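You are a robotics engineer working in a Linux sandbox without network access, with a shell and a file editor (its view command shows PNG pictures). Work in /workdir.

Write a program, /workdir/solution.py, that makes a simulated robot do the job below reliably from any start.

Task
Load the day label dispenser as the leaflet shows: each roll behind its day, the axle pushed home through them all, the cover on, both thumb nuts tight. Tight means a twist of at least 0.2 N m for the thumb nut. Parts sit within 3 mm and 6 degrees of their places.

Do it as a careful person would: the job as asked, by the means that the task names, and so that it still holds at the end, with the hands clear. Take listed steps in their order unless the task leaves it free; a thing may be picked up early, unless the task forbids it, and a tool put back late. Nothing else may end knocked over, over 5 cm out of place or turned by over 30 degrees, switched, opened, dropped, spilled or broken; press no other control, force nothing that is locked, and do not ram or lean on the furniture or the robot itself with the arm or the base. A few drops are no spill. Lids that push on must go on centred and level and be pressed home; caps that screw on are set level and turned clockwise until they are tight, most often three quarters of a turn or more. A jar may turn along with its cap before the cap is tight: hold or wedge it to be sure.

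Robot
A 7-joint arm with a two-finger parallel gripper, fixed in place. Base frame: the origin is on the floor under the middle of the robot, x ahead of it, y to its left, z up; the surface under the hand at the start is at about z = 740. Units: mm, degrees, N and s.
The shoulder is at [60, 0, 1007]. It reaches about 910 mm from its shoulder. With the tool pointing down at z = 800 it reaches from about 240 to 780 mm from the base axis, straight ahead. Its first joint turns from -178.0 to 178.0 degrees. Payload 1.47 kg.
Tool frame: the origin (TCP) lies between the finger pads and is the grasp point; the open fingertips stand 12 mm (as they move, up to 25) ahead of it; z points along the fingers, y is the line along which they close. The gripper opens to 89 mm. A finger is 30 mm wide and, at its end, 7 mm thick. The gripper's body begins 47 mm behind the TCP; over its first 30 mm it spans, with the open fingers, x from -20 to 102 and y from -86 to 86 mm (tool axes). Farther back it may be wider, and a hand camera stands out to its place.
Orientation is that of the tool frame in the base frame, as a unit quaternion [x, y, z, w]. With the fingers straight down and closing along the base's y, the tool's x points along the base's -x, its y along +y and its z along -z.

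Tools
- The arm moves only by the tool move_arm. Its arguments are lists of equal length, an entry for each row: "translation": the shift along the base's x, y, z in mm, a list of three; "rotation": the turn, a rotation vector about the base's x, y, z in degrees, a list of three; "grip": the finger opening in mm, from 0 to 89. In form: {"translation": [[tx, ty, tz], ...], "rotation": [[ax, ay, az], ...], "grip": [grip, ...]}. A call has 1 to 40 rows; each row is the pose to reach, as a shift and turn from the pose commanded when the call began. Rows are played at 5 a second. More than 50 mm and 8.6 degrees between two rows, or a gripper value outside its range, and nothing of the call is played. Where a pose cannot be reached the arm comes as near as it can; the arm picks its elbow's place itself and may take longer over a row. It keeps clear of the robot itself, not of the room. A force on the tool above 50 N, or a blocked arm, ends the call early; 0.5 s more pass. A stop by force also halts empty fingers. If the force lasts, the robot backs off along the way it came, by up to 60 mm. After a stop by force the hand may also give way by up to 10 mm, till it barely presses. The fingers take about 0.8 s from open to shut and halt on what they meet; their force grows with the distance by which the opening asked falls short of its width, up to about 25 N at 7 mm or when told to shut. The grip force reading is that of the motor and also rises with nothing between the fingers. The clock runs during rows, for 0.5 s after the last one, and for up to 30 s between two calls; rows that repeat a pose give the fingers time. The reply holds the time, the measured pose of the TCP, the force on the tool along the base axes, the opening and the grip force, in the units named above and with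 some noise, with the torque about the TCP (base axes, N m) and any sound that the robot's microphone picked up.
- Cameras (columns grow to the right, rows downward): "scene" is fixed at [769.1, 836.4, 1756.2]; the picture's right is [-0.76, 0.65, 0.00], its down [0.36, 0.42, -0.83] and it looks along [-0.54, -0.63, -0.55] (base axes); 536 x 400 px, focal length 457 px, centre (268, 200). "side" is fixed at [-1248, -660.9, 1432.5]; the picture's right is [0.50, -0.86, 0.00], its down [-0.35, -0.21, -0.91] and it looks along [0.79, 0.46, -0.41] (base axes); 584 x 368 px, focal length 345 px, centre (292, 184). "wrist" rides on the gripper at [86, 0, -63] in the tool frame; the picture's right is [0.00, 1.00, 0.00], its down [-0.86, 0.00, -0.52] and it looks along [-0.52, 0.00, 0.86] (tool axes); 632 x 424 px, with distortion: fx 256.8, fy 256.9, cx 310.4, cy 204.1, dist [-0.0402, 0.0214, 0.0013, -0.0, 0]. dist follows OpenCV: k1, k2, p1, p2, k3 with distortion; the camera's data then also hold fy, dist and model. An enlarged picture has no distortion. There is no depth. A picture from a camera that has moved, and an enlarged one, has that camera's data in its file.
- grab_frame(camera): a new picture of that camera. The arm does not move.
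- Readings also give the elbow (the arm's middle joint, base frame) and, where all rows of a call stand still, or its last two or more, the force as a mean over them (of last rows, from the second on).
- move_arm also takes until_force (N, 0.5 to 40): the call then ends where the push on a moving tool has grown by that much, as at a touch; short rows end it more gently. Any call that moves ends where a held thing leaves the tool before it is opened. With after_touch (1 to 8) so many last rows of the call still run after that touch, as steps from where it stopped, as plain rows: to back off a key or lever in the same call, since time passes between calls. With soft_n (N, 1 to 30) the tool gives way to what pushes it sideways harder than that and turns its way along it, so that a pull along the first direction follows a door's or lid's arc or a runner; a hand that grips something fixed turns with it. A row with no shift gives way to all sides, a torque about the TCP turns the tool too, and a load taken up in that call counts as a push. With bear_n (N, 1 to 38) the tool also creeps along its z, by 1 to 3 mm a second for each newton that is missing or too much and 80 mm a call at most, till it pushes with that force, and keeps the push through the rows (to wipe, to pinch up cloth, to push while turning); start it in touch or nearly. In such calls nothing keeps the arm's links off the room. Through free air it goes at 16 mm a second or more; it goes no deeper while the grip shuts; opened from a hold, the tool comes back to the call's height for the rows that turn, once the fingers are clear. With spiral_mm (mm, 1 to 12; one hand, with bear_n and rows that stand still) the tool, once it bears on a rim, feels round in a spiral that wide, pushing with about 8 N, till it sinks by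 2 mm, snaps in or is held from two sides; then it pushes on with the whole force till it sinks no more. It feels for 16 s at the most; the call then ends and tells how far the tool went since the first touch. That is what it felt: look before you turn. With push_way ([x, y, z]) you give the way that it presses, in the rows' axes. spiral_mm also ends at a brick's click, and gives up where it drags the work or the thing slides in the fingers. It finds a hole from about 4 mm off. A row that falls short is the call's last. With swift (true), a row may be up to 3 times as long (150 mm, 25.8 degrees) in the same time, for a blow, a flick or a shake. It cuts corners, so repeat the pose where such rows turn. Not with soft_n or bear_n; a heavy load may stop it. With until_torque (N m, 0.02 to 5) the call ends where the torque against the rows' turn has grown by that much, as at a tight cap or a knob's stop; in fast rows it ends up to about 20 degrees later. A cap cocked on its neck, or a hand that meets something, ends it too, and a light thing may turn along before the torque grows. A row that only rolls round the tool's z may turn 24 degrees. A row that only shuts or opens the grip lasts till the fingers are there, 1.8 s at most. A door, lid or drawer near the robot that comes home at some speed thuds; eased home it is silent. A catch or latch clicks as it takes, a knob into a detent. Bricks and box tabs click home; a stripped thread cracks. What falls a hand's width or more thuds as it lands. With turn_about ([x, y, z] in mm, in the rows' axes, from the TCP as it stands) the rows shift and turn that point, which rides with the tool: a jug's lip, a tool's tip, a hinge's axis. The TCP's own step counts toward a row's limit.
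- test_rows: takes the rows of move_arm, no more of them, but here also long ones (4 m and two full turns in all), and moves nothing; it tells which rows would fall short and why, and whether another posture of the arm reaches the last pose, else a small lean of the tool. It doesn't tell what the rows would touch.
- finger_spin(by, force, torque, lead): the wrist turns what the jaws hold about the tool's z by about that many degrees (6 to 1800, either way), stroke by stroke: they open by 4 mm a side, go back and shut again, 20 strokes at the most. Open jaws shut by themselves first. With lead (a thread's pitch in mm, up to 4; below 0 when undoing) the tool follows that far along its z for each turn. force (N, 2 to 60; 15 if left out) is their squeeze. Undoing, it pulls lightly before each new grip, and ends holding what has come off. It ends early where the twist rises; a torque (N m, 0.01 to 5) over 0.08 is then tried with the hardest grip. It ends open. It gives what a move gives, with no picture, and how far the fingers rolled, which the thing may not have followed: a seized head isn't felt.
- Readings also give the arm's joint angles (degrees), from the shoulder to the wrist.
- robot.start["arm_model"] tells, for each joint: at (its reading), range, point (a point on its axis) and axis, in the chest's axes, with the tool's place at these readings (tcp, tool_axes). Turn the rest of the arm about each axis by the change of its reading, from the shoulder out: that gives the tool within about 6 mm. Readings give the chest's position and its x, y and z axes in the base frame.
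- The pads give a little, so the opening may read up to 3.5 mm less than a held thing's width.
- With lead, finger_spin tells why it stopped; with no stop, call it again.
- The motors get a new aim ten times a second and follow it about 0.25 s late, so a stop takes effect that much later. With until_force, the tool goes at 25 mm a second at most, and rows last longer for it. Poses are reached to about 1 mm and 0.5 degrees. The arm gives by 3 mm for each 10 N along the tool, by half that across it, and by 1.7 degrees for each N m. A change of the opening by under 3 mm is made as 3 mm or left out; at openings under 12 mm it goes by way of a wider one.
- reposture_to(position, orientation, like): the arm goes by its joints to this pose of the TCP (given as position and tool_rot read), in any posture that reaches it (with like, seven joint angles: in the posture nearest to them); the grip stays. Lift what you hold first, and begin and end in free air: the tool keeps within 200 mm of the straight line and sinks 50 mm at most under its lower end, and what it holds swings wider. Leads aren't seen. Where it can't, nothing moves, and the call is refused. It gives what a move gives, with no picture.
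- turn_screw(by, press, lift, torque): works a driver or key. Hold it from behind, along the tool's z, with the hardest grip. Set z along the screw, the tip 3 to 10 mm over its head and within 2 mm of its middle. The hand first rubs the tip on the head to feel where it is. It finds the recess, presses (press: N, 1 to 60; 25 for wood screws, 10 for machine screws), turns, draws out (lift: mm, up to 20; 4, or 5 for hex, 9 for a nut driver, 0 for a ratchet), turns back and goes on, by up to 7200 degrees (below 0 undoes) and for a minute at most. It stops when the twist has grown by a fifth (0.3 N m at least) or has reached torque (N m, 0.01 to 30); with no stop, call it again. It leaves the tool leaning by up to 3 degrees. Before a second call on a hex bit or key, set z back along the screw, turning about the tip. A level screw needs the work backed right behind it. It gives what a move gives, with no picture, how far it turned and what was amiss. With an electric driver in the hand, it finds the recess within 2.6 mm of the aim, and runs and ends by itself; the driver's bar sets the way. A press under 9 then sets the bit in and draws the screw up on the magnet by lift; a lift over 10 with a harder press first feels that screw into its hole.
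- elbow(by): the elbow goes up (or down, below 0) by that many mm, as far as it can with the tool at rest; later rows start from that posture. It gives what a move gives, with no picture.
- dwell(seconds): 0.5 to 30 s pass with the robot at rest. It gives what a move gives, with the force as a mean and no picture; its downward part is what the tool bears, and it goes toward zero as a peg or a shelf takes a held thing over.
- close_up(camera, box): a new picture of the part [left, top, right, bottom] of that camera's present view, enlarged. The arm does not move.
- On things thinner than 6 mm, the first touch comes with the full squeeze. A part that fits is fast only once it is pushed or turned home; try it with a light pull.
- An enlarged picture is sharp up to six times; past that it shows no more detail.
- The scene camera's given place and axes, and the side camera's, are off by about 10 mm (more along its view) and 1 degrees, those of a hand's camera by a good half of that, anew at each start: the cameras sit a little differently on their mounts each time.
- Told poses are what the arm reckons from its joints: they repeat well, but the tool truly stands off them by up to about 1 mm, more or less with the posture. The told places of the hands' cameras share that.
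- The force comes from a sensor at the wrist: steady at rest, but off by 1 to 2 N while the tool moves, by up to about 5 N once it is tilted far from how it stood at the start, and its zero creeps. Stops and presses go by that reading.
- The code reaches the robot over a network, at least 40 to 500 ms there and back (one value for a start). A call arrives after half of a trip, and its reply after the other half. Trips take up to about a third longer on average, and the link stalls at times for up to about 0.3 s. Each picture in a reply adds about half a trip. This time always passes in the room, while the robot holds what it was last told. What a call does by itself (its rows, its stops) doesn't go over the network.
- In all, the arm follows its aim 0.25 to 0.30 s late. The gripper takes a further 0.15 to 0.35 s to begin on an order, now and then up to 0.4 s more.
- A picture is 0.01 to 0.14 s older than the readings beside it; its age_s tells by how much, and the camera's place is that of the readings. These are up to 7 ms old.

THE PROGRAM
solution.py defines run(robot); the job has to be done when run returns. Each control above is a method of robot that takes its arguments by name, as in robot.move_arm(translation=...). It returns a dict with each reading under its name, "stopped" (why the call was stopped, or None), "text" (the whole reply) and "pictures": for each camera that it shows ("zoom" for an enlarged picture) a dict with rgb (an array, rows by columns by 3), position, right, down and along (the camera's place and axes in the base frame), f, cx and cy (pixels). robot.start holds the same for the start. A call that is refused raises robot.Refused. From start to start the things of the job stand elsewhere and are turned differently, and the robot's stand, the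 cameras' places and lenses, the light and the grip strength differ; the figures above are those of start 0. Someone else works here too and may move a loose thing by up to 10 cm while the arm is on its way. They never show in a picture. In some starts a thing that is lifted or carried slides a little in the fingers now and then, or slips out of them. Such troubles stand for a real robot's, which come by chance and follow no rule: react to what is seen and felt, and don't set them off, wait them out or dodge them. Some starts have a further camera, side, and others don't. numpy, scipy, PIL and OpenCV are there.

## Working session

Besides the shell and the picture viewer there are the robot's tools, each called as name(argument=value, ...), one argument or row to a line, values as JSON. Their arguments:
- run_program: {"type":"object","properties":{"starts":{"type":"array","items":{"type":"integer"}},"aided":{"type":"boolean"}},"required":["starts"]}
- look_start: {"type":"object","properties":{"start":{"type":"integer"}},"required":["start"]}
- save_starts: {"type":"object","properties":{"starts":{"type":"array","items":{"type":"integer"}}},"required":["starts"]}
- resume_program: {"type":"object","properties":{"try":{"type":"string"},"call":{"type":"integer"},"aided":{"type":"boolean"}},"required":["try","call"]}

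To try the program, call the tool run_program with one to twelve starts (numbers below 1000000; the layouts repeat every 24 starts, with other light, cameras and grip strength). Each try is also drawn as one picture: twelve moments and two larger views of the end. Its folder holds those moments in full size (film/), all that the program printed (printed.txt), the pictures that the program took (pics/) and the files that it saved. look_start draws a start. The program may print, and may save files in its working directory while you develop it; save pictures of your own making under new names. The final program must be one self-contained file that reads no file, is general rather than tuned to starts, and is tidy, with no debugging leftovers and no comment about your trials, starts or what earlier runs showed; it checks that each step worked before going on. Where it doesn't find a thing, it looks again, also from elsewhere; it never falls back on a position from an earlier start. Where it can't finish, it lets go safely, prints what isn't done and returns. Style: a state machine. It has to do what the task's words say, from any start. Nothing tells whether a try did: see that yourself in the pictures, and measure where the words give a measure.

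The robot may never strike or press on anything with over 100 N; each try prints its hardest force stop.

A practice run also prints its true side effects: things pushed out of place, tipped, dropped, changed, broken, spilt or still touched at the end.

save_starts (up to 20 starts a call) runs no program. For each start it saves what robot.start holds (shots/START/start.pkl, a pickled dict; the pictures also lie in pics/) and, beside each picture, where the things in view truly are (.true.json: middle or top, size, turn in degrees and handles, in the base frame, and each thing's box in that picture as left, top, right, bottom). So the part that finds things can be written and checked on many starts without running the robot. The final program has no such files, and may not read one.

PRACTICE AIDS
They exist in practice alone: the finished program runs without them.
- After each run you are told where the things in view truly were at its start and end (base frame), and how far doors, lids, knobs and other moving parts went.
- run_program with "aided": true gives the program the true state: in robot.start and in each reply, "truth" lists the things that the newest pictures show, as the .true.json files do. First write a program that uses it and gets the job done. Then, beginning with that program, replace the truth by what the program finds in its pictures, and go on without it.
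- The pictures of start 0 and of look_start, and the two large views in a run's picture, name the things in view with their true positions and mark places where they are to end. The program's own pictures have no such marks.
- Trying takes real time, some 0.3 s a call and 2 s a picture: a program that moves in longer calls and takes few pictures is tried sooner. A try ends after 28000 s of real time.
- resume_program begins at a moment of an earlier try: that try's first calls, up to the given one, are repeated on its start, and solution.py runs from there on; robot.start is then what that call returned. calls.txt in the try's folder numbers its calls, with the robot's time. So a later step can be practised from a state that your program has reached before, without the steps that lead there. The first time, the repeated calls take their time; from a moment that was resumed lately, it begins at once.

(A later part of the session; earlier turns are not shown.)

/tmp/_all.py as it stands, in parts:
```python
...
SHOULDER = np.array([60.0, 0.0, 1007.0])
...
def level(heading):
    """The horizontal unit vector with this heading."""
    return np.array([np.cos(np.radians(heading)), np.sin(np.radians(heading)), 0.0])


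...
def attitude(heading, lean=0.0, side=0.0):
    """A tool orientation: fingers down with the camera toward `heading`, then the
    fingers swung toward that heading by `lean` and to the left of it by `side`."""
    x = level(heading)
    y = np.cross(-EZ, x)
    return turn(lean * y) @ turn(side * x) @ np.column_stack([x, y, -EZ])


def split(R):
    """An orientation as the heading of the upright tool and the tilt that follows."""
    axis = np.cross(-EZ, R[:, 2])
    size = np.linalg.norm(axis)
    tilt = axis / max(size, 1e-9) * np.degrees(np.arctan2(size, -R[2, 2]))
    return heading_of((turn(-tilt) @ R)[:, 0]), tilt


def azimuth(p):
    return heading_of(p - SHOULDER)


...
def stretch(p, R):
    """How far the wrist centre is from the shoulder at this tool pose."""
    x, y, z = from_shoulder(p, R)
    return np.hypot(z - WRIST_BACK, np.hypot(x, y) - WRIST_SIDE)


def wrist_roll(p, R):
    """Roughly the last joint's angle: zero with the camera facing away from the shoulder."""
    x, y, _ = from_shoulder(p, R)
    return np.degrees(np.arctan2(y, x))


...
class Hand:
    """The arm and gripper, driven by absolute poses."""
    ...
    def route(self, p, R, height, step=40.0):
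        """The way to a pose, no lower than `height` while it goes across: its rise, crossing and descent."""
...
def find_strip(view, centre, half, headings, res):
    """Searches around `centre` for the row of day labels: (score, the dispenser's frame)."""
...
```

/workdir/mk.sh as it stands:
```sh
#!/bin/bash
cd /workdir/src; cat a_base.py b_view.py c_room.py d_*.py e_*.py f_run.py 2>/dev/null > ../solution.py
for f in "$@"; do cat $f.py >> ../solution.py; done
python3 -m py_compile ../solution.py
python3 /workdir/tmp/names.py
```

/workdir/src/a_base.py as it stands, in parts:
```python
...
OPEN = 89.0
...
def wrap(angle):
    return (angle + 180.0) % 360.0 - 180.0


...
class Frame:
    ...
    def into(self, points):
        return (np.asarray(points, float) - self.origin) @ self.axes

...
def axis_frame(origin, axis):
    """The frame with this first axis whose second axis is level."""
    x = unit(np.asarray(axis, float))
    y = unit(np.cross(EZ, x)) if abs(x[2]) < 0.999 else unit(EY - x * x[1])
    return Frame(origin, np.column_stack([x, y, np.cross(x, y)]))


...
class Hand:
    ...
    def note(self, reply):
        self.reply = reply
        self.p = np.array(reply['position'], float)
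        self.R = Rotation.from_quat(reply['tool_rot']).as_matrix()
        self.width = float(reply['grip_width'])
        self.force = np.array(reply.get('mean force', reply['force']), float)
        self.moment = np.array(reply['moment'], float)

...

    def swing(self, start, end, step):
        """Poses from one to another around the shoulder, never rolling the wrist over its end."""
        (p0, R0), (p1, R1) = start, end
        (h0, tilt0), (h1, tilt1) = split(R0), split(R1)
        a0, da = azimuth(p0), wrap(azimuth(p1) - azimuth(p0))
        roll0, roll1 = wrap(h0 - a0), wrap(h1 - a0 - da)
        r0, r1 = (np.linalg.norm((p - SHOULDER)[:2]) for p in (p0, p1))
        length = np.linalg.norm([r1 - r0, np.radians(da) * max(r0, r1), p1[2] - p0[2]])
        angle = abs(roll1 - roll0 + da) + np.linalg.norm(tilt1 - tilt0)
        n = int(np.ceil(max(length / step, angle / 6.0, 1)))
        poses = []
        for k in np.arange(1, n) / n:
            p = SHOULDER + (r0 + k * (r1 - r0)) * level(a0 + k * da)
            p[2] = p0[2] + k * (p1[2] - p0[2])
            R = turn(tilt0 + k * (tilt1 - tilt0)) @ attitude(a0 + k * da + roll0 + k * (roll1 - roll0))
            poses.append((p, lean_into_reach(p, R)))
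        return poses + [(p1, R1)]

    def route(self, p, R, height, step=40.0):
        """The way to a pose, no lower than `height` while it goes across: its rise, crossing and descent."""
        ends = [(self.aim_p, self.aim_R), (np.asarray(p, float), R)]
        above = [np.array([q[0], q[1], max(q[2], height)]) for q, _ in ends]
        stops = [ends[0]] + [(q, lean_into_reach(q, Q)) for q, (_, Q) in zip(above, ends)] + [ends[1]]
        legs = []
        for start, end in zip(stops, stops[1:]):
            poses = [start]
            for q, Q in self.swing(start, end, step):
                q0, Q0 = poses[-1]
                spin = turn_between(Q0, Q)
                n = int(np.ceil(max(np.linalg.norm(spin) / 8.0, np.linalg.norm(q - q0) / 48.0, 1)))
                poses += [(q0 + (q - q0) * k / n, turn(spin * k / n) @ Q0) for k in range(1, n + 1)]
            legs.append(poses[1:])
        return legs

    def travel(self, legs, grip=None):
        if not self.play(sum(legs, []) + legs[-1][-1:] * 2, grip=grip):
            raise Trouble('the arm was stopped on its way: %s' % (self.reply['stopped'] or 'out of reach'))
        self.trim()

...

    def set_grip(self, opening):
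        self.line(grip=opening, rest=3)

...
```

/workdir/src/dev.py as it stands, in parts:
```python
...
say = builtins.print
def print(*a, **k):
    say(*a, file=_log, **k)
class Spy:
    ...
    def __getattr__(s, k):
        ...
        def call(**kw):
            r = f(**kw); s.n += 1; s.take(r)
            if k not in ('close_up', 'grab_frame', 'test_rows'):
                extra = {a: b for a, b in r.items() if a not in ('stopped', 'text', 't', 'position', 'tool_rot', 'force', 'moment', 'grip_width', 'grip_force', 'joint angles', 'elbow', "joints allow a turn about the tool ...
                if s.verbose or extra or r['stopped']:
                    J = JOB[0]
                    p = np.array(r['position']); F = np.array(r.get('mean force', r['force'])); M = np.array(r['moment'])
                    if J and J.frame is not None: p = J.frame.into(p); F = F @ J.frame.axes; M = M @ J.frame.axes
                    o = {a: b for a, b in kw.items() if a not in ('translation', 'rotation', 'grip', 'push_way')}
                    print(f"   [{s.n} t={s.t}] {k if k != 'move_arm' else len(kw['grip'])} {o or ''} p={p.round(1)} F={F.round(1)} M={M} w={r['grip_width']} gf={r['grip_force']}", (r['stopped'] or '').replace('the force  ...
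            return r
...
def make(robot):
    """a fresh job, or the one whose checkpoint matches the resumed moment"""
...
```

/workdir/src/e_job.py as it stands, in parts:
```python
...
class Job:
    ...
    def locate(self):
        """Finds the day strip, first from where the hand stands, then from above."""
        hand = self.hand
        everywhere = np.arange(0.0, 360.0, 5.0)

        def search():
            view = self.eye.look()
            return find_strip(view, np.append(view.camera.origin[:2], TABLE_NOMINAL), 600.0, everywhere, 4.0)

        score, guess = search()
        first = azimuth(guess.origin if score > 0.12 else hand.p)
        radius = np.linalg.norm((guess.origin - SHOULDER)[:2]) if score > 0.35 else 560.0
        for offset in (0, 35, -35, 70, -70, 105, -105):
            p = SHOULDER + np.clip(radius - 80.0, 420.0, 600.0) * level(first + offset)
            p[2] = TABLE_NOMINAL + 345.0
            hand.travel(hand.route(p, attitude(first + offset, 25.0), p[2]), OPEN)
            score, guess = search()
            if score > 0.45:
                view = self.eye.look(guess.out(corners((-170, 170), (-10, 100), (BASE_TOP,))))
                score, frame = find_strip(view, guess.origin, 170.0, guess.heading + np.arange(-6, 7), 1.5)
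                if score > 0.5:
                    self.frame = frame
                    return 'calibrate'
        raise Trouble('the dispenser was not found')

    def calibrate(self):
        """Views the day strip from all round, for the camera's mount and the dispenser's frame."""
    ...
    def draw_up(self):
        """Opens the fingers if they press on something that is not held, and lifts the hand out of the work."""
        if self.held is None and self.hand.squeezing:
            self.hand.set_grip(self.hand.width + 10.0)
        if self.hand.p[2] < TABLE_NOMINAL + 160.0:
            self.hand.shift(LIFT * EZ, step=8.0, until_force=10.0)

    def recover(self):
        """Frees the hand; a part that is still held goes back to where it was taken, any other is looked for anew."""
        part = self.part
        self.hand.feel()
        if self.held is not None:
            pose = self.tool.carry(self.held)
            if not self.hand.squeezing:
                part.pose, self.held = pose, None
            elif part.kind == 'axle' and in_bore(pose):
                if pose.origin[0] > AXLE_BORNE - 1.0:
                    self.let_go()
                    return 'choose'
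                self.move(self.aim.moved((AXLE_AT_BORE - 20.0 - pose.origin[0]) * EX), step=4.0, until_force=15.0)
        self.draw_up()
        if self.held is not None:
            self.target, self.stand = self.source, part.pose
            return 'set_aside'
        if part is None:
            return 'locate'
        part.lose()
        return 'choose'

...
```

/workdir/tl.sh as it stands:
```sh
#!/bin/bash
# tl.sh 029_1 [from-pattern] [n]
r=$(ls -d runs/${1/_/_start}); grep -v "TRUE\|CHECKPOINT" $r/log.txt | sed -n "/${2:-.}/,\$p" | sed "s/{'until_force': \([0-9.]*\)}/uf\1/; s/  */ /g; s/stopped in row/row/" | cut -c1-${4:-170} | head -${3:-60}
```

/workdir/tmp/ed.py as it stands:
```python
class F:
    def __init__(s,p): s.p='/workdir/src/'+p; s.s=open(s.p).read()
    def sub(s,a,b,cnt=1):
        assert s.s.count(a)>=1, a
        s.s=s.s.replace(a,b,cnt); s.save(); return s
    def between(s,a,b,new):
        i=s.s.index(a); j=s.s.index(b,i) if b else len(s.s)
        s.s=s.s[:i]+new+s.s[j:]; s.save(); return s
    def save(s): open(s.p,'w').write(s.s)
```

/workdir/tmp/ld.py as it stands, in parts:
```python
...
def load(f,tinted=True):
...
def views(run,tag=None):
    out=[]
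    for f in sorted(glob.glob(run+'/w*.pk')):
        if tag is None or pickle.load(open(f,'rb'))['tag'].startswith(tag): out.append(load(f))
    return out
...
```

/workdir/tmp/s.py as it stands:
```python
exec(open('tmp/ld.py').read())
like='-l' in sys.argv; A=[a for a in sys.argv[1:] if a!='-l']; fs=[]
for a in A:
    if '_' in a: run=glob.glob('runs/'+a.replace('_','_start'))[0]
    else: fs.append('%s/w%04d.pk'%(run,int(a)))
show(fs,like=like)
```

```bash
cd /workdir && ./tl.sh 037_55 . 30 220; head -12 runs/037_start55/calls.txt | cut -c1-300; python3 - <<'E'
import pickle,glob,numpy as np
for s in range(24):
    d=pickle.load(open('/workdir/shots/%d/start.pkl'%s,'rb'))
    print(s,d['position'],np.round(d['tool_rot'],2),d['joint angles'])
E
```

```text
STATE locate None t=0
 [2 t=4.0] 40 p=[ 438.4 -17.5 1107.3] F=[-0.2 -0.2 -0.3] M=[ 0.03 -0.03 0. ] w=88.8 gf=0.1 {'out of reach, approached as far as the arm can': "row 14 (row 14: the arm would meet the robot's body; short by 4.0 mm and 5.0 
TROUBLE locate None the arm was stopped on its way: out of reach
Setback: the arm was stopped on its way: out of reach.
STATE recover None t=4
 [4 t=5.4] 3 p=[ 438.4 -17.6 1107.2] F=[-0.2 -0.2 -0.2] M=[ 0.03 -0.01 0. ] w=88.8 gf=0.1 
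STATE locate None t=5
 [6 t=7.0] 28 p=[ 438.5 -17.6 1107.2] F=[ 0.1 -0.2 -0.3] M=[0.03 0.01 0. ] w=88.8 gf=0.0 {'out of reach, approached as far as the arm can': "row 2 (row 2: the arm would meet the robot's body; short by 5.0 mm and 5.0 degr
TROUBLE locate None the arm was stopped on its way: out of reach
Setback: the arm was stopped on its way: out of reach.
STATE recover None t=7
 [8 t=8.4] 3 p=[ 438.5 -17.6 1107.2] F=[-0.2 -0.2 -0.2] M=[ 0.04 -0.02 0. ] w=88.8 gf=0.0 
STATE locate None t=8
 [10 t=9.9] 28 p=[ 438.5 -17.6 1107.2] F=[-0.1 -0.2 -0.2] M=[ 0.03 -0.02 0. ] w=88.8 gf=0.1 {'out of reach, approached as far as the arm can': "row 2 (row 2: the arm would meet the robot's body; short by 5.0 mm and 5.0 d
TROUBLE locate None the arm was stopped on its way: out of reach
Setback: the arm was stopped on its way: out of reach.
STATE recover None t=10
 [12 t=11.3] 3 p=[ 438.5 -17.6 1107.2] F=[-0.1 -0.2 -0.2] M=[ 0.06 -0.04 0.01] w=88.8 gf=0.1 
STATE locate None t=11
 [14 t=12.9] 28 p=[ 438.5 -17.6 1107.2] F=[ 0. -0.2 -0.4] M=[ 0.03 -0.01 0. ] w=88.8 gf=0.1 {'out of reach, approached as far as the arm can': "row 2 (row 2: the arm would meet the robot's body; short by 5.0 mm and 5.0 d
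TROUBLE locate None the arm was stopped on its way: out of reach
Setback: the arm was stopped on its way: out of reach.
SKIPPED None
1 0.1 s close_up
2 4.0 s move_arm
3 4.1 s grab_frame
4 5.4 s move_arm
5 5.5 s close_up
6 7.0 s move_arm
7 7.0 s grab_frame
8 8.4 s move_arm
9 8.5 s close_up
10 9.9 s move_arm
11 10.0 s grab_frame
12 11.3 s move_arm
0 [55.9, -365.8, 1123.2] [0. 1. 0. 0.] [-90.0, -20.7, -0.5, 111.9, -0.2, 88.8, 89.5]
1 [375.4, -271.2, 1111.6] [-0.  1. -0.  0.] [-35.2, -11.6, -4.7, 105.5, -1.0, 86.0, 140.0]
2 [224.5, -466.9, 1051.1] [-0.  1. -0. -0.] [-69.7, 3.0, -0.8, 99.6, -0.3, 77.4, 109.3]
3 [214.5, -402.6, 1104.3] [0. 1. 0. 0.] [-67.7, -8.8, -1.1, 103.9, -0.2, 84.9, 111.2]
4 [390.6, 125.9, 1068.1] [0. 1. 0. 0.] [71.6, -33.2, -37.9, 123.1, -19.7, 84.5, -139.5]
5 [391.5, -363.0, 1044.2] [-0.  1.  0.  0.] [-72.8, 2.7, 25.8, 101.4, -1.2, 76.2, 133.2]
6 [344.8, 146.1, 1116.3] [0. 1. 0. 0.] [63.9, -33.8, -24.9, 119.4, -13.6, 91.9, -137.6]
7 [438.0, -305.8, 1026.3] [-0.  1. -0.  0.] [-35.7, 1.4, -3.3, 105.5, 0.0, 73.0, 140.9]
8 [443.6, -131.5, 1054.4] [0. 1. 0. 0.] [-44.6, -15.7, 22.3, 117.5, 6.1, 77.1, 155.7]
9 [265.0, -407.1, 1077.4] [0. 1. 0. 0.] [-63.2, -4.5, 0.0, 103.9, 0.0, 80.7, 116.8]
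10 [478.3, -188.0, 1040.9] [0. 1. 0. 0.] [-26.1, -4.0, 1.8, 109.3, 0.1, 74.7, 155.7]
11 [399.5, -250.7, 1039.9] [0. 1. 0. 0.] [-38.6, -11.1, 1.9, 116.8, 0.4, 74.3, 143.3]
12 [287.4, -423.0, 1028.7] [0. 1. 0. 0.] [-60.7, 0.3, -1.1, 106.4, 0.0, 73.3, 118.2]
13 [454.3, -124.0, 1054.5] [0. 1. 0. 0.] [-42.5, -13.9, 22.1, 116.0, 5.3, 77.0, 157.9]
14 [441.9, -177.0, 1097.0] [0. 1. 0. 0.] [-48.9, -11.8, 21.2, 107.3, 4.3, 83.8, 151.5]
15 [409.6, -259.6, 1077.2] [-0.  1.  0. -0.] [-39.2, -8.4, 2.5, 107.9, 0.3, 80.5, 142.9]
16 [-72.8, -456.8, 1074.0] [ 0.  1. -0.  0.] [-105.1, -0.8, -1.1, 100.3, 0.1, 80.3, 73.9]
17 [352.1, -300.7, 1126.3] [-0.  1.  0.  0.] [-19.8, -11.4, -22.6, 101.9, -4.3, 88.7, 138.0]
18 [206.7, -400.3, 1080.0] [0. 1. 0. 0.] [-69.2, -10.2, -0.5, 109.4, -0.1, 80.8, 110.3]
19 [274.3, 319.9, 1084.1] [-0.  1.  0.  0.] [55.4, -18.1, 0.7, 116.1, 0.2, 82.0, -124.1]
20 [382.0, -261.6, 1080.4] [-0.  1.  0.  0.] [-36.4, -12.4, -2.3, 111.4, -0.5, 81.0, 141.2]
21 [-118.1, -383.9, 1087.5] [0. 1. 0. 0.] [-115.2, -10.7, 0.3, 108.5, 0.0, 82.1, 65.1]
22 [265.0, -300.2, 1020.9] [0. 1. 0. 0.] [-56.3, -22.2, 0.5, 129.9, 0.2, 72.3, 124.1]
23 [469.6, -112.7, 1120.9] [ 0.  1.  0. -0.] [-49.9, -11.2, 30.3, 101.8, 5.6, 88.0, 159.7]
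```

```bash
cd /workdir && cat > tmp/drops.py <<'E'
import sys,re,glob
for pat in sys.argv[1:]:
  for d in sorted(glob.glob('/workdir/runs/%s_*'%pat)):
    print(d.split('/')[-1]); L=open(d+'/log.txt').read().split('\n'); cur=None
    for i,l in enumerate(L):
        if l.startswith('DROP'):
            cur=l.split(' row')[0][5:]; key=cur.split()[0]+' label' if 'roll' in cur else 'thumb' if 'nut' in cur else cur
            T=[re.sub(' +',' ',m.split(key)[1].replace('roll','').replace('nut',''))[:75] for m in L[i+1:i+16] if m.startswith('   TRUE') and key in m]
            print(' ',l[5:].split(' w ')[0],'->',*T)
        elif l.startswith('TROUBLE') and 'dropped' not in l: print('       ',l[8:120])
        elif l.startswith(('PLACED','SKIPPED')): print('       ',l)
E
python3 tmp/drops.py 037
```

```text
037_start51
  blue roll row 1 of 15 [-320.   35.  165.] ->  [-315.2 32.2 30. ] yaw -89.9 tilt 90 [735.0, 805.0] 
        PLACED blue roll 1
  yellow roll row 7 of 12 [-28. -33. 140.] ->  [-116.9 -128.6 12. ] yaw -120.9 tilt 180 [740.0, 765.0] 
        take yellow roll the yellow roll cannot be reached where it lies
        take yellow roll the yellow roll cannot be reached where it lies
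        take yellow roll the yellow roll cannot be reached where it lies
        SKIPPED yellow roll
  red roll row 6 of 15 [-200.  -15.  165.] ->  [-197. -16.3 34. ] yaw -90.9 tilt 89 [741.0, 807.0] 
        take red roll the red roll cannot be reached where it lies
        take red roll the red roll cannot be reached where it lies
        take red roll the red roll cannot be reached where it lies
        SKIPPED red roll
        take brown roll the brown roll cannot be reached where it lies
        take brown roll the brown roll cannot be reached where it lies
        take brown roll the brown roll cannot be reached where it lies
        take brown roll the brown roll cannot be reached where it lies
        SKIPPED brown roll
  green roll row 8 of 11 [-58. -13. 140.] ->  [-80.3 -6.9 48. ] yaw -5.9 tilt 168 [770.0, 806.0] 
        survey green roll the green roll was not found
        survey green roll the green roll was not found
        survey green roll the green roll was not found
        SKIPPED green roll
  orange roll row 6 of 9 [-95.   1. 165.] ->  [-21.9 145.2 12. ] yaw -85.9 tilt 0 [740.0, 765.0] 
        take orange roll the orange roll cannot be reached where it lies
        take orange roll the orange roll cannot be reached where it lies
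        take orange roll the orange roll cannot be reached where it lies
        SKIPPED orange roll
  black roll row 7 of 9 [-91.  -0. 165.] ->  [-149.5 -91.9 12. ] yaw 36.1 tilt 0 [740.0, 765.0] 
        take black roll the black roll cannot be reached where it lies
        take black roll the black roll cannot be reached where it lies
        take black roll the black roll cannot be reached where it lies
        SKIPPED black roll
  axle row 6 of 10 [-273.   48.  140.] ->  rod [-171.8 150.6 8. ] yaw 143.1 tilt 9 [732.0, 764.0] pitch 1.5 
        take axle the fingers met something beside the axle
        take axle the fingers met something beside the axle
        take axle the fingers met something beside the axle
        SKIPPED axle
  cover row 4 of 6 [-45.  -0. 140.] ->  [ 30.9 -136.1 19. ] yaw 177.1 tilt 175 [746.0, 773.0] 
        PLACED cover 1
        take MON nut the MON nut is no longer where it was
  MON nut row 1 of 14 [-159.  159.  165.] ->  [-146.4 156.3 8. ] yaw -109.9 tilt 0 [740.0, 756.0]   [-216.5 206.4 8. ] yaw 158.1 tilt 0 [740.0, 756.0] 
        take SUN nut the SUN nut is no longer where it was
  SUN nut row 6 of 8 [-118.   -1.  140.] ->  [-208.5 112.3 8. ] yaw 168.1 tilt 180 [740.0, 756.0]   [118.3 1.2 98. ] yaw -161.9 tilt 0 [830.0, 846.0] 
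037_start55
        locate None the arm was stopped on its way: out of reach
        locate None the arm was stopped on its way: out of reach
        locate None the arm was stopped on its way: out of reach
        locate None the arm was stopped on its way: out of reach
        SKIPPED None
037_start67
  blue roll row 11 of 14 [ 47.   8. 165.] ->  [80.3 32.8 41.9] yaw -138.8 tilt 24 [756.0, 809.0] 
        survey blue roll the blue roll was not found
        survey blue roll the blue roll was not found
        survey blue roll the blue roll was not found
        SKIPPED blue roll
  yellow roll row 5 of 10 [-55. -24. 141.] ->  [-82.5 -40.8 33.9] yaw -22.8 tilt 131 [739.0, 809.0] 
        survey yellow roll the yellow roll was not found
        survey yellow roll the yellow roll was not found
        survey yellow roll the yellow roll was not found
        SKIPPED yellow roll
  red roll row 7 of 13 [-127.   28.  140.] ->  [-137.7 32. 25.9] yaw -89.8 tilt 90 [735.0, 797.0] 
        PLACED red roll 1
  brown roll row 3 of 9 [-141.   27.  165.] ->  [-157.7 32.9 25.9] yaw -89.8 tilt 90 [731.0, 801.0] 
        PLACED brown roll 1
  green roll row 2 of 12 [-311.  -49.  165.] ->  [-327.6 -516.8 -424.1] yaw -157.8 tilt 0 [304.0, 329.0] 
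        survey green roll the green roll was not found
        survey green roll the green roll was not found
        survey green roll the green roll was not found
        SKIPPED green roll
  orange roll row 4 of 9 [-162.   22.  165.] ->  [-153.8 36.9 11.9] yaw -160.8 tilt 0 [740.0, 765.0] 
        fit_roll orange roll the orange roll did not go down into its place
        fit_roll orange roll the orange roll did not go down into its place
        fit_roll orange roll the orange roll did not go down into its place
        fit_roll orange roll the orange roll did not go down into its place
        fit_roll orange roll the orange roll did not go down into its place
        fit_roll orange roll the orange roll did not go down into its place
        fit_roll orange roll the orange roll did not go down into its place
        fit_roll orange roll the orange roll did not go down into its place
```

```bash
cd /workdir && grep -m2 "out of reach, app" runs/037_start55/log.txt | cut -c90-700; cat > tmp/t20.py <<'E'
exec(open('tmp/ld.py').read())
v=views('runs/037_start55','locate')[0]
score,guess=find_strip(v,np.append(v.camera.origin[:2],740),600.,np.arange(0,360,5.),4.)
print(score,guess.origin,guess.heading)
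d=pickle.load(open('shots/7/start.pkl','rb'))
class R: start=d
h=Hand(R)
first=azimuth(guess.origin if score>0.12 else h.p); radius=np.linalg.norm((guess.origin-SHOULDER)[:2]) if score>.35 else 560
p=SHOULDER+np.clip(radius-80,420,600)*level(first); p[2]=740+345
legs=h.route(p,attitude(first,25.),p[2])
print([len(l) for l in legs])
for i,(q,Q) in enumerate(sum(legs,[])): print(i+1,q.round(0),'az %.0f'%azimuth(q),'roll %.0f'%wrist_roll(q,Q),'h %.0f'%split(Q)[0],split(Q)[1].round(0),'stretch %.0f'%stretch(q,Q))
print(d['arm_model'])
E
python3 tmp/t20.py
```

```text
 gf=0.1  {'out of reach, approached as far as the arm can': "row 14 (row 14: the arm would meet the robot's body; short by 4.0 mm and 5.0 degrees)"} SHORT
=0.0  {'out of reach, approached as far as the arm can': "row 2 (row 2: the arm would meet the robot's body; short by 5.0 mm and 5.0 degrees)"} SHORT
0.9036110639572144 [606.7  64.7 740. ] 89.99999999999999
[2, 36, 1]
1 [ 438. -306. 1056.] az -39 roll -141 h -180 [-0. -0.  0.] stretch 505
2 [ 438. -306. 1085.] az -39 roll -141 h -180 [-0. -0.  0.] stretch 523
3 [ 444. -297. 1085.] az -38 roll -137 h -175 [-0. -1.  0.] stretch 521
4 [ 450. -288. 1085.] az -36 roll -133 h -170 [ 0. -1.  0.] stretch 518
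5 [ 456. -279. 1085.] az -35 roll -129 h -164 [ 0. -2.  0.] stretch 516
6 [ 462. -270. 1085.] az -34 roll -125 h -159 [ 0. -3.  0.] stretch 513
7 [ 468. -261. 1085.] az -33 roll -122 h -154 [ 0. -3.  0.] stretch 510
8 [ 473. -252. 1085.] az -31 roll -118 h -149 [ 0. -4.  0.] stretch 507
9 [ 478. -242. 1085.] az -30 roll -114 h -144 [ 0. -5.  0.] stretch 504
10 [ 483. -233. 1085.] az -29 roll -110 h -138 [ 1. -6.  0.] stretch 501
11 [ 488. -223. 1085.] az -28 roll -106 h -133 [ 1. -6.  0.] stretch 498
12 [ 492. -213. 1085.] az -26 roll -102 h -128 [ 1. -7.  0.] stretch 495
13 [ 496. -203. 1085.] az -25 roll -98 h -123 [ 1. -8.  0.] stretch 492
14 [ 500. -194. 1085.] az -24 roll -94 h -118 [ 1. -8.  0.] stretch 488
15 [ 504. -184. 1085.] az -22 roll -90 h -112 [ 1. -9.  0.] stretch 485
16 [ 508. -174. 1085.] az -21 roll -86 h -107 [  1. -10.   0.] stretch 482
17 [ 511. -163. 1085.] az -20 roll -83 h -102 [  1. -10.   0.] stretch 478
18 [ 514. -153. 1085.] az -19 roll -79 h -97 [  1. -11.   0.] stretch 475
19 [ 517. -143. 1085.] az -17 roll -75 h -92 [  1. -12.   0.] stretch 471
20 [ 520. -133. 1085.] az -16 roll -71 h -87 [  1. -12.   0.] stretch 467
21 [ 522. -122. 1085.] az -15 roll -67 h -81 [  1. -13.   0.] stretch 464
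22 [ 524. -112. 1085.] az -14 roll -63 h -76 [  2. -14.   0.] stretch 460
23 [ 526. -102. 1085.] az -12 roll -59 h -71 [  2. -14.   0.] stretch 456
24 [ 528.  -91. 1085.] az -11 roll -55 h -66 [  2. -15.   0.] stretch 453
25 [ 529.  -81. 1085.] az -10 roll -51 h -61 [  2. -16.   0.] stretch 449
26 [ 531.  -70. 1085.] az -8 roll -47 h -55 [  2. -17.   0.] stretch 445
27 [ 532.  -60. 1085.] az -7 roll -43 h -50 [  2. -17.   0.] stretch 442
28 [ 532.  -49. 1085.] az -6 roll -39 h -45 [  2. -18.   0.] stretch 438
29 [ 533.  -39. 1085.] az -5 roll -35 h -40 [  2. -19.   0.] stretch 434
30 [ 533.  -28. 1085.] az -3 roll -31 h -35 [  2. -19.   0.] stretch 430
31 [ 533.  -18. 1085.] az -2 roll -27 h -30 [  2. -20.   0.] stretch 427
32 [ 533.   -7. 1085.] az -1 roll -23 h -24 [  2. -21.   0.] stretch 423
33 [ 533.    3. 1085.] az 0 roll -20 h -19 [  3. -21.   0.] stretch 419
34 [ 532.   14. 1085.] az 2 roll -16 h -14 [  3. -22.   0.] stretch 416
35 [ 531.   24. 1085.] az 3 roll -12 h -9 [  3. -23.   0.] stretch 412
36 [ 530.   35. 1085.] az 4 roll -8 h -4 [  3. -23.   0.] stretch 408
37 [ 529.   45. 1085.] az 5 roll -4 h 2 [  3. -24.   0.] stretch 405
38 [ 527.   55. 1085.] az 7 roll 0 h 7 [  3. -25.   0.] stretch 401
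39 [ 527.   55. 1085.] az 7 roll 0 h 7 [  3. -25.   0.] stretch 401
{'at': [-35.7, 1.44, -3.27, 105.48, 0.03, 73.02, 140.91], 'range': [[-175.0, 175.0], [-116.0, 118.0], [-175.0, 175.0], [-3.0, 181.0], [-175.0, 175.0], [-95.0, 178.0], [-175.0, 175.0]], 'point': [[60.0, 0.0, 0.0], [60.0, 0.0, 0.0], [66.0, -4.3, 292.9], [106.8, -37.3, 291.6], [379.1, -257.6, 266.0], [379.1, -257.6, 266.0], [438.2, -305.5, 169.1]], 'axis': [[0.0, 0.0, 1.0], [0.5835, 0.8121, 0.0], [0.0204, -0.0147, 0.9997], [0.6288, 0.7775, -0.0014], [0.7436, -0.6019, -0.2911], [0.629, 0.7774, -0.0009], [0.0002, -0.0013, -1.0]], 'slides': [False, False, False, False, False, False, False], 'tcp': [438.2, -305.7, 19.3], 'tool_axes': [[-1.0, -0.002, -0.0002], [-0.002, 1.0, -0.0013], [0.0002, -0.0013, -1.0]]}
```

save_starts(
  starts=[55],
)

```text
shots/55: start.pkl, pics/000_scene.true.json, pics/000_wrist.true.json, pics/000_side.true.json
```

```bash
cd /workdir && sed -i 's#shots/7/#shots/55/#; s#^print(d\[.arm_model.\])#print(d["joint angles"],d["elbow"],d["position"])#' tmp/t20.py && python3 tmp/t20.py | awk 'NR<22 || NR>44'
```

```text
0.9036110639572144 [606.7  64.7 740. ] 89.99999999999999
[1, 36, 1]
1 [ 390.  -43. 1118.] az -7 roll -173 h 180 [ 0.  0. -0.] stretch 441
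2 [ 394.  -41. 1117.] az -7 roll -168 h -175 [ 0. -1.  0.] stretch 440
3 [ 398.  -39. 1117.] az -7 roll -163 h -170 [ 0. -1.  0.] stretch 439
4 [ 402.  -37. 1116.] az -6 roll -158 h -165 [ 0. -2.  0.] stretch 438
5 [ 406.  -35. 1115.] az -6 roll -154 h -159 [ 0. -3.  0.] stretch 437
6 [ 410.  -33. 1114.] az -5 roll -149 h -154 [ 0. -3.  0.] stretch 436
7 [ 414.  -31. 1113.] az -5 roll -144 h -149 [ 0. -4.  0.] stretch 435
8 [ 418.  -29. 1112.] az -5 roll -139 h -144 [ 1. -5.  0.] stretch 434
9 [ 422.  -27. 1111.] az -4 roll -135 h -139 [ 1. -5.  0.] stretch 433
10 [ 426.  -25. 1110.] az -4 roll -130 h -133 [ 1. -6.  0.] stretch 432
11 [ 430.  -22. 1109.] az -3 roll -125 h -128 [ 1. -7.  0.] stretch 431
12 [ 434.  -20. 1108.] az -3 roll -120 h -123 [ 1. -8.  0.] stretch 429
13 [ 438.  -18. 1107.] az -3 roll -115 h -118 [ 1. -8.  0.] stretch 428
14 [ 442.  -15. 1106.] az -2 roll -111 h -113 [ 1. -9.  0.] stretch 427
15 [ 446.  -13. 1105.] az -2 roll -106 h -107 [  1. -10.   0.] stretch 426
16 [ 450.  -10. 1104.] az -1 roll -101 h -102 [  1. -10.   0.] stretch 425
17 [ 454.   -8. 1104.] az -1 roll -96 h -97 [  1. -11.   0.] stretch 424
18 [ 458.   -5. 1103.] az -1 roll -91 h -92 [  1. -12.   0.] stretch 422
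19 [ 461.   -2. 1102.] az -0 roll -87 h -87 [  1. -12.   0.] stretch 421
```

```bash
cd /workdir && python3 - <<'E'
import pickle
d=pickle.load(open('shots/55/start.pkl','rb')); print(d['joint angles'],d['elbow'],d['position'],d['arm_model']['range'])
E
grep -n "joint" runs/037_start55/calls.txt | head -3; ls runs/037_start55; python3 - <<'E'
exec(open('/workdir/tmp/ld.py').read())
import cv2
a=cv2.imread('runs/037_start55/film.png'); cv2.imwrite('tmp/a.png',a[600:1000,:640])
E
```

```text
[66.8, -47.8, -43.4, 115.3, -31.3, 101.6, -152.5] [17.8, -189.9, 1232.0] [389.6, -42.6, 1118.4] [[-175.0, 175.0], [-116.0, 118.0], [-175.0, 175.0], [-3.0, 181.0], [-175.0, 175.0], [-95.0, 178.0], [-175.0, 175.0]]
calls.txt
film
film.png
log.txt
pics
printed.txt
solution.py
w0001.pk
w0005.pk
w0009.pk
w0013.pk
```

View /workdir/tmp/a.png

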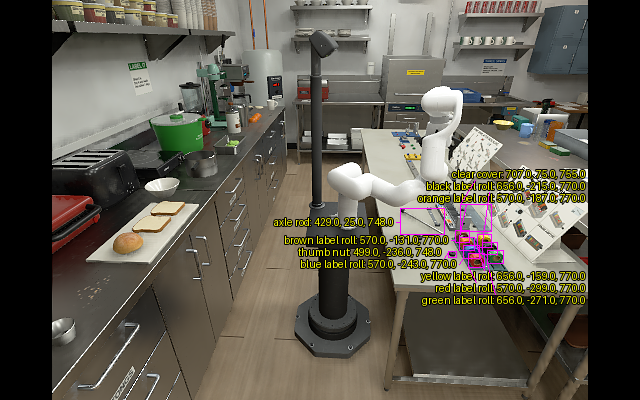

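```bash
cd /workdir && cat > tmp/e1.py <<'E'
exec(open('/workdir/tmp/ed.py').read())
f=F('a_base.py')
f.sub('''        self.width = float(reply['grip_width'])
''','''        self.roll = -float(reply['joint angles'][-1])
        self.width = float(reply['grip_width'])
''')
f.sub('''    def swing(self, start, end, step):
        """Poses from one to another around the shoulder, never rolling the wrist over its end."""''','''    def swing(self, start, end, step, wound):
        """Poses from one to another around the shoulder; `wound` tells roughly how the wrist is rolled at both."""''')
f.sub('''        roll0, roll1 = wrap(h0 - a0), wrap(h1 - a0 - da)
''','''        roll0, roll1 = wound + wrap(np.array([h0 - a0, h1 - a0 - da]) - wound)
''')
f.sub('''        legs = []
        for start, end in zip(stops, stops[1:]):
            poses = [start]
            for q, Q in self.swing(start, end, step):''','''        wound, legs = np.array([self.roll, self.roll, 0.0, 0.0]), []
        for leg, (start, end) in enumerate(zip(stops, stops[1:])):
            poses = [start]
            for q, Q in self.swing(start, end, step, wound[leg:leg + 2]):''')
f.sub('''    def set_grip(self, opening):''','''    def raise_elbow(self):
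        self.note(self.robot.elbow(by=300.0))

    def set_grip(self, opening):''')
f=F('e_job.py')
f.sub('''            hand.travel(hand.route(p, attitude(first + offset, 25.0), p[2]), OPEN)
''','''            hand.travel(hand.route(p, attitude(first + offset, 25.0), p[2]), OPEN)
            hand.raise_elbow()
''')
f.sub('''        self.draw_up()
        if self.held is not None:
            self.target''','''        self.draw_up()
        self.hand.raise_elbow()
        if self.held is not None:
            self.target''')
f=F('dev.py')
f.sub('''            if k not in ('close_up', 'grab_frame', 'test_rows'):
''','''            if 'elbow' in r and k not in ('close_up', 'grab_frame'):
                W = np.array(r['position']) - 247 * Rotation.from_quat(r['tool_rot']).as_matrix()[:, 2] - SHOULDER; E = np.array(r['elbow']) - SHOULDER
                A = axis_frame([0, 0, 0], W).into(E); sw = np.degrees(np.arctan2(A[1], A[2]))
                if k == 'elbow' or abs(sw - getattr(s, '_sw', 0) if '_sw' in s.__dict__ else sw) > 20: print('   SWIVEL %d %.0f' % (s.n, sw), r['joint angles']); s._sw = sw
            if k not in ('close_up', 'grab_frame', 'test_rows'):
''')
E
python3 tmp/e1.py; cat > src/x10.py <<'E'
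def run(robot):
    J, state = make(robot); robot = J.robot
    say(robot.start['joint angles'])
    try:
        J.locate(); say(robot.last['joint angles'], robot.last['text'][-300:] if 0 else '')
        J.calibrate(); say(robot.last['joint angles'])
    except Trouble as e: say('TROUBLE', e)
E
./mk.sh dev x10
```

```text
(no output)
```

run_program(
  starts=[55],
)

```text
start 55: the program ran to its end; ended at 50 s after 21 calls; force stops 0; side effects: none; picture: runs/039_start55/film.png
truly, at the start (base frame, mm): blue label roll middle [570.0, -243.0, 770.0], turned 0.0 degrees; yellow label roll middle [656.0, -159.0, 770.0], turned 0.0 degrees; red label roll middle [570.0, -299.0, 770.0], turned 0.0 degrees; brown label roll middle [570.0, -131.0, 770.0], turned 0.0 degrees; green label roll middle [656.0, -271.0, 770.0], turned 0.0 degrees; orange label roll middle [570.0, -187.0, 770.0], turned 0.0 degrees; black label roll middle [656.0, -215.0, 770.0], turned 0.0 degrees; axle rod middle [429.0, 25.0, 748.0], turned 128.0 degrees; clear cover middle [707.0, 75.0, 755.0], turned -90.0 degrees; thumb nut middle [388.0, -124.0, 748.0], turned -84.0 degrees; thumb nut middle [499.0, -236.0, 748.0], turned -75.0 degrees
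truly, at the end (base frame, mm): blue label roll middle [570.0, -243.0, 770.0], turned 0.0 degrees; yellow label roll middle [656.0, -159.0, 770.0], turned 0.0 degrees; red label roll middle [570.0, -299.0, 770.0], turned 0.0 degrees; brown label roll middle [570.0, -131.0, 770.0], turned 0.0 degrees; green label roll middle [656.0, -271.0, 770.0], turned 0.0 degrees; orange label roll middle [570.0, -187.0, 770.0], turned 0.0 degrees; black label roll middle [656.0, -215.0, 770.0], turned 0.0 degrees; axle rod middle [429.0, 25.0, 748.0], turned 128.0 degrees; clear cover middle [707.0, 75.0, 755.0], turned -90.0 degrees; thumb nut middle [388.0, -124.0, 748.0], turned -84.0 degrees; thumb nut middle [499.0, -236.0, 748.0], turned -75.0 degrees; bearing ring middle [550.0, 440.0, 745.0], turned -90.0 degrees; spacer sleeve middle [650.0, 440.0, 752.0], turned -90.0 degrees; spindle nut middle [750.0, 440.0, 749.0], turned -90.0 degrees; day label leaflet middle [881.0, -53.0, 873.0], turned -85.0 degrees
[66.8, -47.8, -43.4, 115.3, -31.3, 101.6, -152.5]
[31.7, -22.2, -21.5, 126.9, -12.2, 49.2, 9.1] 
[79.2, 29.8, -62.0, 110.7, 7.4, 58.8, 96.7]
```

```bash
cd /workdir && cut -c1-260 runs/039_start55/log.txt
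```

```text
   [2 t=8.8] 38  p=[ 527.    55.  1084.8] F=[-0.5 -0.2 -0.2] M=[ 0.02 -0.08  0.  ] w=88.8 gf=0.0   
   SWIVEL 3 -10 [31.7, -22.2, -21.5, 126.9, -12.2, 49.2, 9.1]
   [3 t=9.8] elbow {'by': 300.0} p=[ 527.1   55.  1084.7] F=[-0.4 -0.3 -0.2] M=[ 0.03 -0.06  0.  ] w=88.8 gf=0.0  {'out of reach, approached as far as the arm can': 'row 1'} SHORT
   [6 t=13.0] 9  p=[-10.2 102.1 151.9] F=[-0.1  0.4 -0.4] M=[-0.08 -0.02 -0.01] w=88.8 gf=0.1   
   SWIVEL 8 -45 [87.7, -44.0, -100.4, 108.8, -3.1, 68.4, -84.9]
   [8 t=18.7] 23  p=[-176.5   61.5  207.9] F=[ 0.3  0.2 -0.5] M=[-0.02 -0.   -0.04] w=88.8 gf=0.2   
   [10 t=23.9] 21  p=[-30.5  70.  131.8] F=[ 0.1 -0.  -0.7] M=[-0.02  0.01 -0.03] w=88.8 gf=0.0   
   SWIVEL 12 -25 [124.7, -24.6, -110.9, 114.1, -26.7, 59.5, -72.4]
   [12 t=28.5] 18  p=[-13.1  41.6 164.7] F=[-0.2 -0.1 -0.6] M=[-0.03 -0.05  0.  ] w=88.8 gf=0.0   
   SWIVEL 14 7 [114.3, 6.3, -108.4, 111.3, 6.3, 70.8, -4.9]
   [14 t=33.8] 21  p=[ -5.7  78.7 272.8] F=[-0.   0.4 -0.3] M=[-0.09 -0.02 -0.01] w=88.8 gf=0.0   
   [16 t=40.0] 22  p=[ 26.1 124.4 122.9] F=[-0.2  0.1 -1. ] M=[-0.12 -0.03  0.02] w=88.8 gf=0.0   
   SWIVEL 18 36 [81.5, 34.7, -74.4, 99.7, 12.3, 77.5, 129.1]
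   [18 t=46.2] 26  p=[ 42.4  58.1 226.5] F=[-0.3  0.1 -0.3] M=[-0.03 -0.04  0.01] w=88.8 gf=0.1   
   [20 t=50.1] 14  p=[ 73.1  56.6 150.7] F=[-0.1  0.1 -0.8] M=[-0.02 -0.05  0.01] w=88.8 gf=0.1   
```

```bash
cd /workdir && grep -n "CHECKPOINT take\|TROUBLE take\|^DROP" runs/037_start51/log.txt | cut -c1-80 | sed -n 1,60p | awk '/DROP/||/TROUBLE/{if(prev!="")print prev; print} /CHECK/{prev=$0; next} {prev=""}' | head -50; grep -n "thumb" runs/035_start19/log.txt | tail -4 | cut -c1-150;  grep -n "thumb" runs/036_start59/log.txt | tail -4 | cut -c1-150
```

```text
20:CHECKPOINT take 38 76.3
33:DROP blue roll row 1 of 15 [-320.   35.  165.] w 0.0
78:CHECKPOINT take 70 160.3
91:DROP yellow roll row 7 of 12 [-28. -33. 140.] w 0.0
118:CHECKPOINT take 88 201.0
120:TROUBLE take yellow roll the yellow roll cannot be reached where it lies
130:CHECKPOINT take 95 240.9
132:TROUBLE take yellow roll the yellow roll cannot be reached where it lies
142:CHECKPOINT take 102 278.4
144:TROUBLE take yellow roll the yellow roll cannot be reached where it lies
149:CHECKPOINT take 104 310.1
163:DROP red roll row 6 of 15 [-200.  -15.  165.] w 0.0
186:CHECKPOINT take 122 348.2
188:TROUBLE take red roll the red roll cannot be reached where it lies
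198:CHECKPOINT take 129 386.5
200:TROUBLE take red roll the red roll cannot be reached where it lies
210:CHECKPOINT take 136 424.0
212:TROUBLE take red roll the red roll cannot be reached where it lies
217:CHECKPOINT take 138 455.7
219:TROUBLE take brown roll the brown roll cannot be reached where it lies
229:CHECKPOINT take 145 493.2
231:TROUBLE take brown roll the brown roll cannot be reached where it lies
241:CHECKPOINT take 152 530.7
243:TROUBLE take brown roll the brown roll cannot be reached where it lies
253:CHECKPOINT take 159 568.4
255:TROUBLE take brown roll the brown roll cannot be reached where it lies
260:CHECKPOINT take 161 600.0
273:DROP green roll row 8 of 11 [-58. -13. 140.] w 0.0
343:CHECKPOINT take 263 803.2
356:DROP orange roll row 6 of 9 [-95.   1. 165.] w 0.0
381:CHECKPOINT take 280 845.0
383:TROUBLE take orange roll the orange roll cannot be reached where it lies
393:CHECKPOINT take 287 883.0
395:TROUBLE take orange roll the orange roll cannot be reached where it lies
405:CHECKPOINT take 294 920.4
407:TROUBLE take orange roll the orange roll cannot be reached where it lies
412:CHECKPOINT take 296 952.1
425:DROP black roll row 7 of 9 [-91.  -0. 165.] w 0.0
449:CHECKPOINT take 313 989.8
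451:TROUBLE take black roll the black roll cannot be reached where it lies
461:CHECKPOINT take 320 1029.5
463:TROUBLE take black roll the black roll cannot be reached where it lies
473:CHECKPOINT take 327 1067.0
475:TROUBLE take black roll the black roll cannot be reached where it lies
482:CHECKPOINT take 329 1098.6
494:DROP axle row 6 of 10 [-273.   48.  140.] w 0.0
520:CHECKPOINT take 349 1142.2
527:TROUBLE take axle the fingers met something beside the axle
540:CHECKPOINT take 362 1166.1
547:TROUBLE take axle the fingers met something beside the axle
468:   TRUE thumb nut [-175.3   90.2    8.2] yaw 155.0 tilt 0 [740.0, 756.0]  
469:   TRUE thumb nut [116.7   0.3  92.2] yaw 169.0 tilt 0 [824.0, 840.0]  
584:   TRUE thumb nut [-117.3    0.2   92.2] yaw 100.0 tilt 0 [824.0, 840.0]  
585:   TRUE thumb nut [116.7   0.3  92.2] yaw 169.0 tilt 0 [824.0, 840.0]  
255:   TRUE thumb nut [-178.2  126.7    8. ] yaw -175.9 tilt 0 [740.0, 756.0]  
256:   TRUE thumb nut [-322.2  137.5    8. ] yaw 154.1 tilt 0 [740.0, 756.0]  
454:   TRUE thumb nut [-117.    -0.2   92. ] yaw 160.1 tilt 0 [824.0, 840.0]  
455:   TRUE thumb nut [117.   0.  92.] yaw 169.1 tilt 0 [824.0, 840.0]  
```

```bash
cd /workdir && sed -n 505,528p runs/037_start51/log.txt | cut -c1-200; python3 tmp/s.py 037_51 351 $(grep "MEASURE.*SUN nut" runs/037_start51/log.txt | tail -4 | sed 's/.*MEASURE w0*//; s/ .*//' | uniq | tr '\n' ' ')  $(grep "MEASURE.*MON nut" runs/037_start51/log.txt | tail -2 | sed 's/.*MEASURE w0*//; s/ .*//' | uniq | tr '\n' ' ')
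```

```text
   TRUE thumb nut [-156.3  161.9    8. ] yaw -118.9 tilt 0 [740.0, 756.0]  
   TRUE thumb nut [-215.8  207.1    8. ] yaw 158.1 tilt 0 [740.0, 756.0]  
   TRUE day label leaflet [ -54.4 -267.1  133. ] yaw -179.9 tilt 0 [740.0, 1005.0]  
Setback: dropped.
STATE recover axle t=1125
   [340 t=1126.7] 3  p=[-330.9   -0.7  140.5] F=[0.5 0.5 0.3] M=[-0.08  0.06 -0.01] w=0.0 gf=21.5   
   [341 t=1130.0] 8 {'until_force': 10.0} p=[-330.9   -0.7  199.9] F=[ 0.5  0.5 -0.1] M=[-0.08  0.06 -0.01] w=0.0 gf=21.1   
STATE choose axle t=1130
STATE inspect axle t=1130
STATE choose axle t=1130
CHECKPOINT survey 342 1131.2
STATE survey axle t=1131
  MEASURE w0348 axle q 0.96 [-173.4  149.7    8.2] moved [-0.1 -0.6 -0. ] [-0.   0.  -0.8] h -36.8 z -1.3 err [-1.5 -0.9  0.2] true yaw 143.1 tilt 9
STATE choose axle t=1140
   [349 t=1142.2] 1  p=[-358.4  118.6  311.7] F=[0.4 0.8 0.2] M=[-0.12  0.06 -0.04] w=88.9 gf=0.0   
CHECKPOINT take 349 1142.2
STATE take axle t=1142
   [350 t=1146.1] 10  p=[-222.2  186.7  103.8] F=[ 0.2  0.2 -0.1] M=[-0.09  0.08 -0.01] w=40.0 gf=0.0   
  MEASURE w0351 axle q 0.99 [-173.9  150.2    7.9] moved [-0.5  0.5 -0.3] [ 0. -0.  0.] h -36.8 z -1.3 err [-2.1 -0.4 -0.1] true yaw 143.1 tilt 9
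   [352 t=1148.6] 4  p=[-223.4  187.5   83.6] F=[ 0.3  0.4 -0.1] M=[-0.08  0.01 -0.01] w=24.0 gf=0.0   
   [353 t=1152.1] 14 {'until_force': 5.0} p=[-223.7  187.8   41.3] F=[0.6 0.7 1.1] M=[-0.1   0.03  0.  ] w=24.0 gf=0.1 stopped in row 13: TOUCH  
   [354 t=1153.9] 14 {'until_force': 5.0} p=[-224.8  187.8   41.3] F=[ 0.2 -0.1  0.7] M=[-0.03  0.01  0.  ] w=24.0 gf=0.0 stopped in row 5: TOUCH  
TROUBLE take axle the fingers met something beside the axle
Setback: the fingers met something beside the axle.
```

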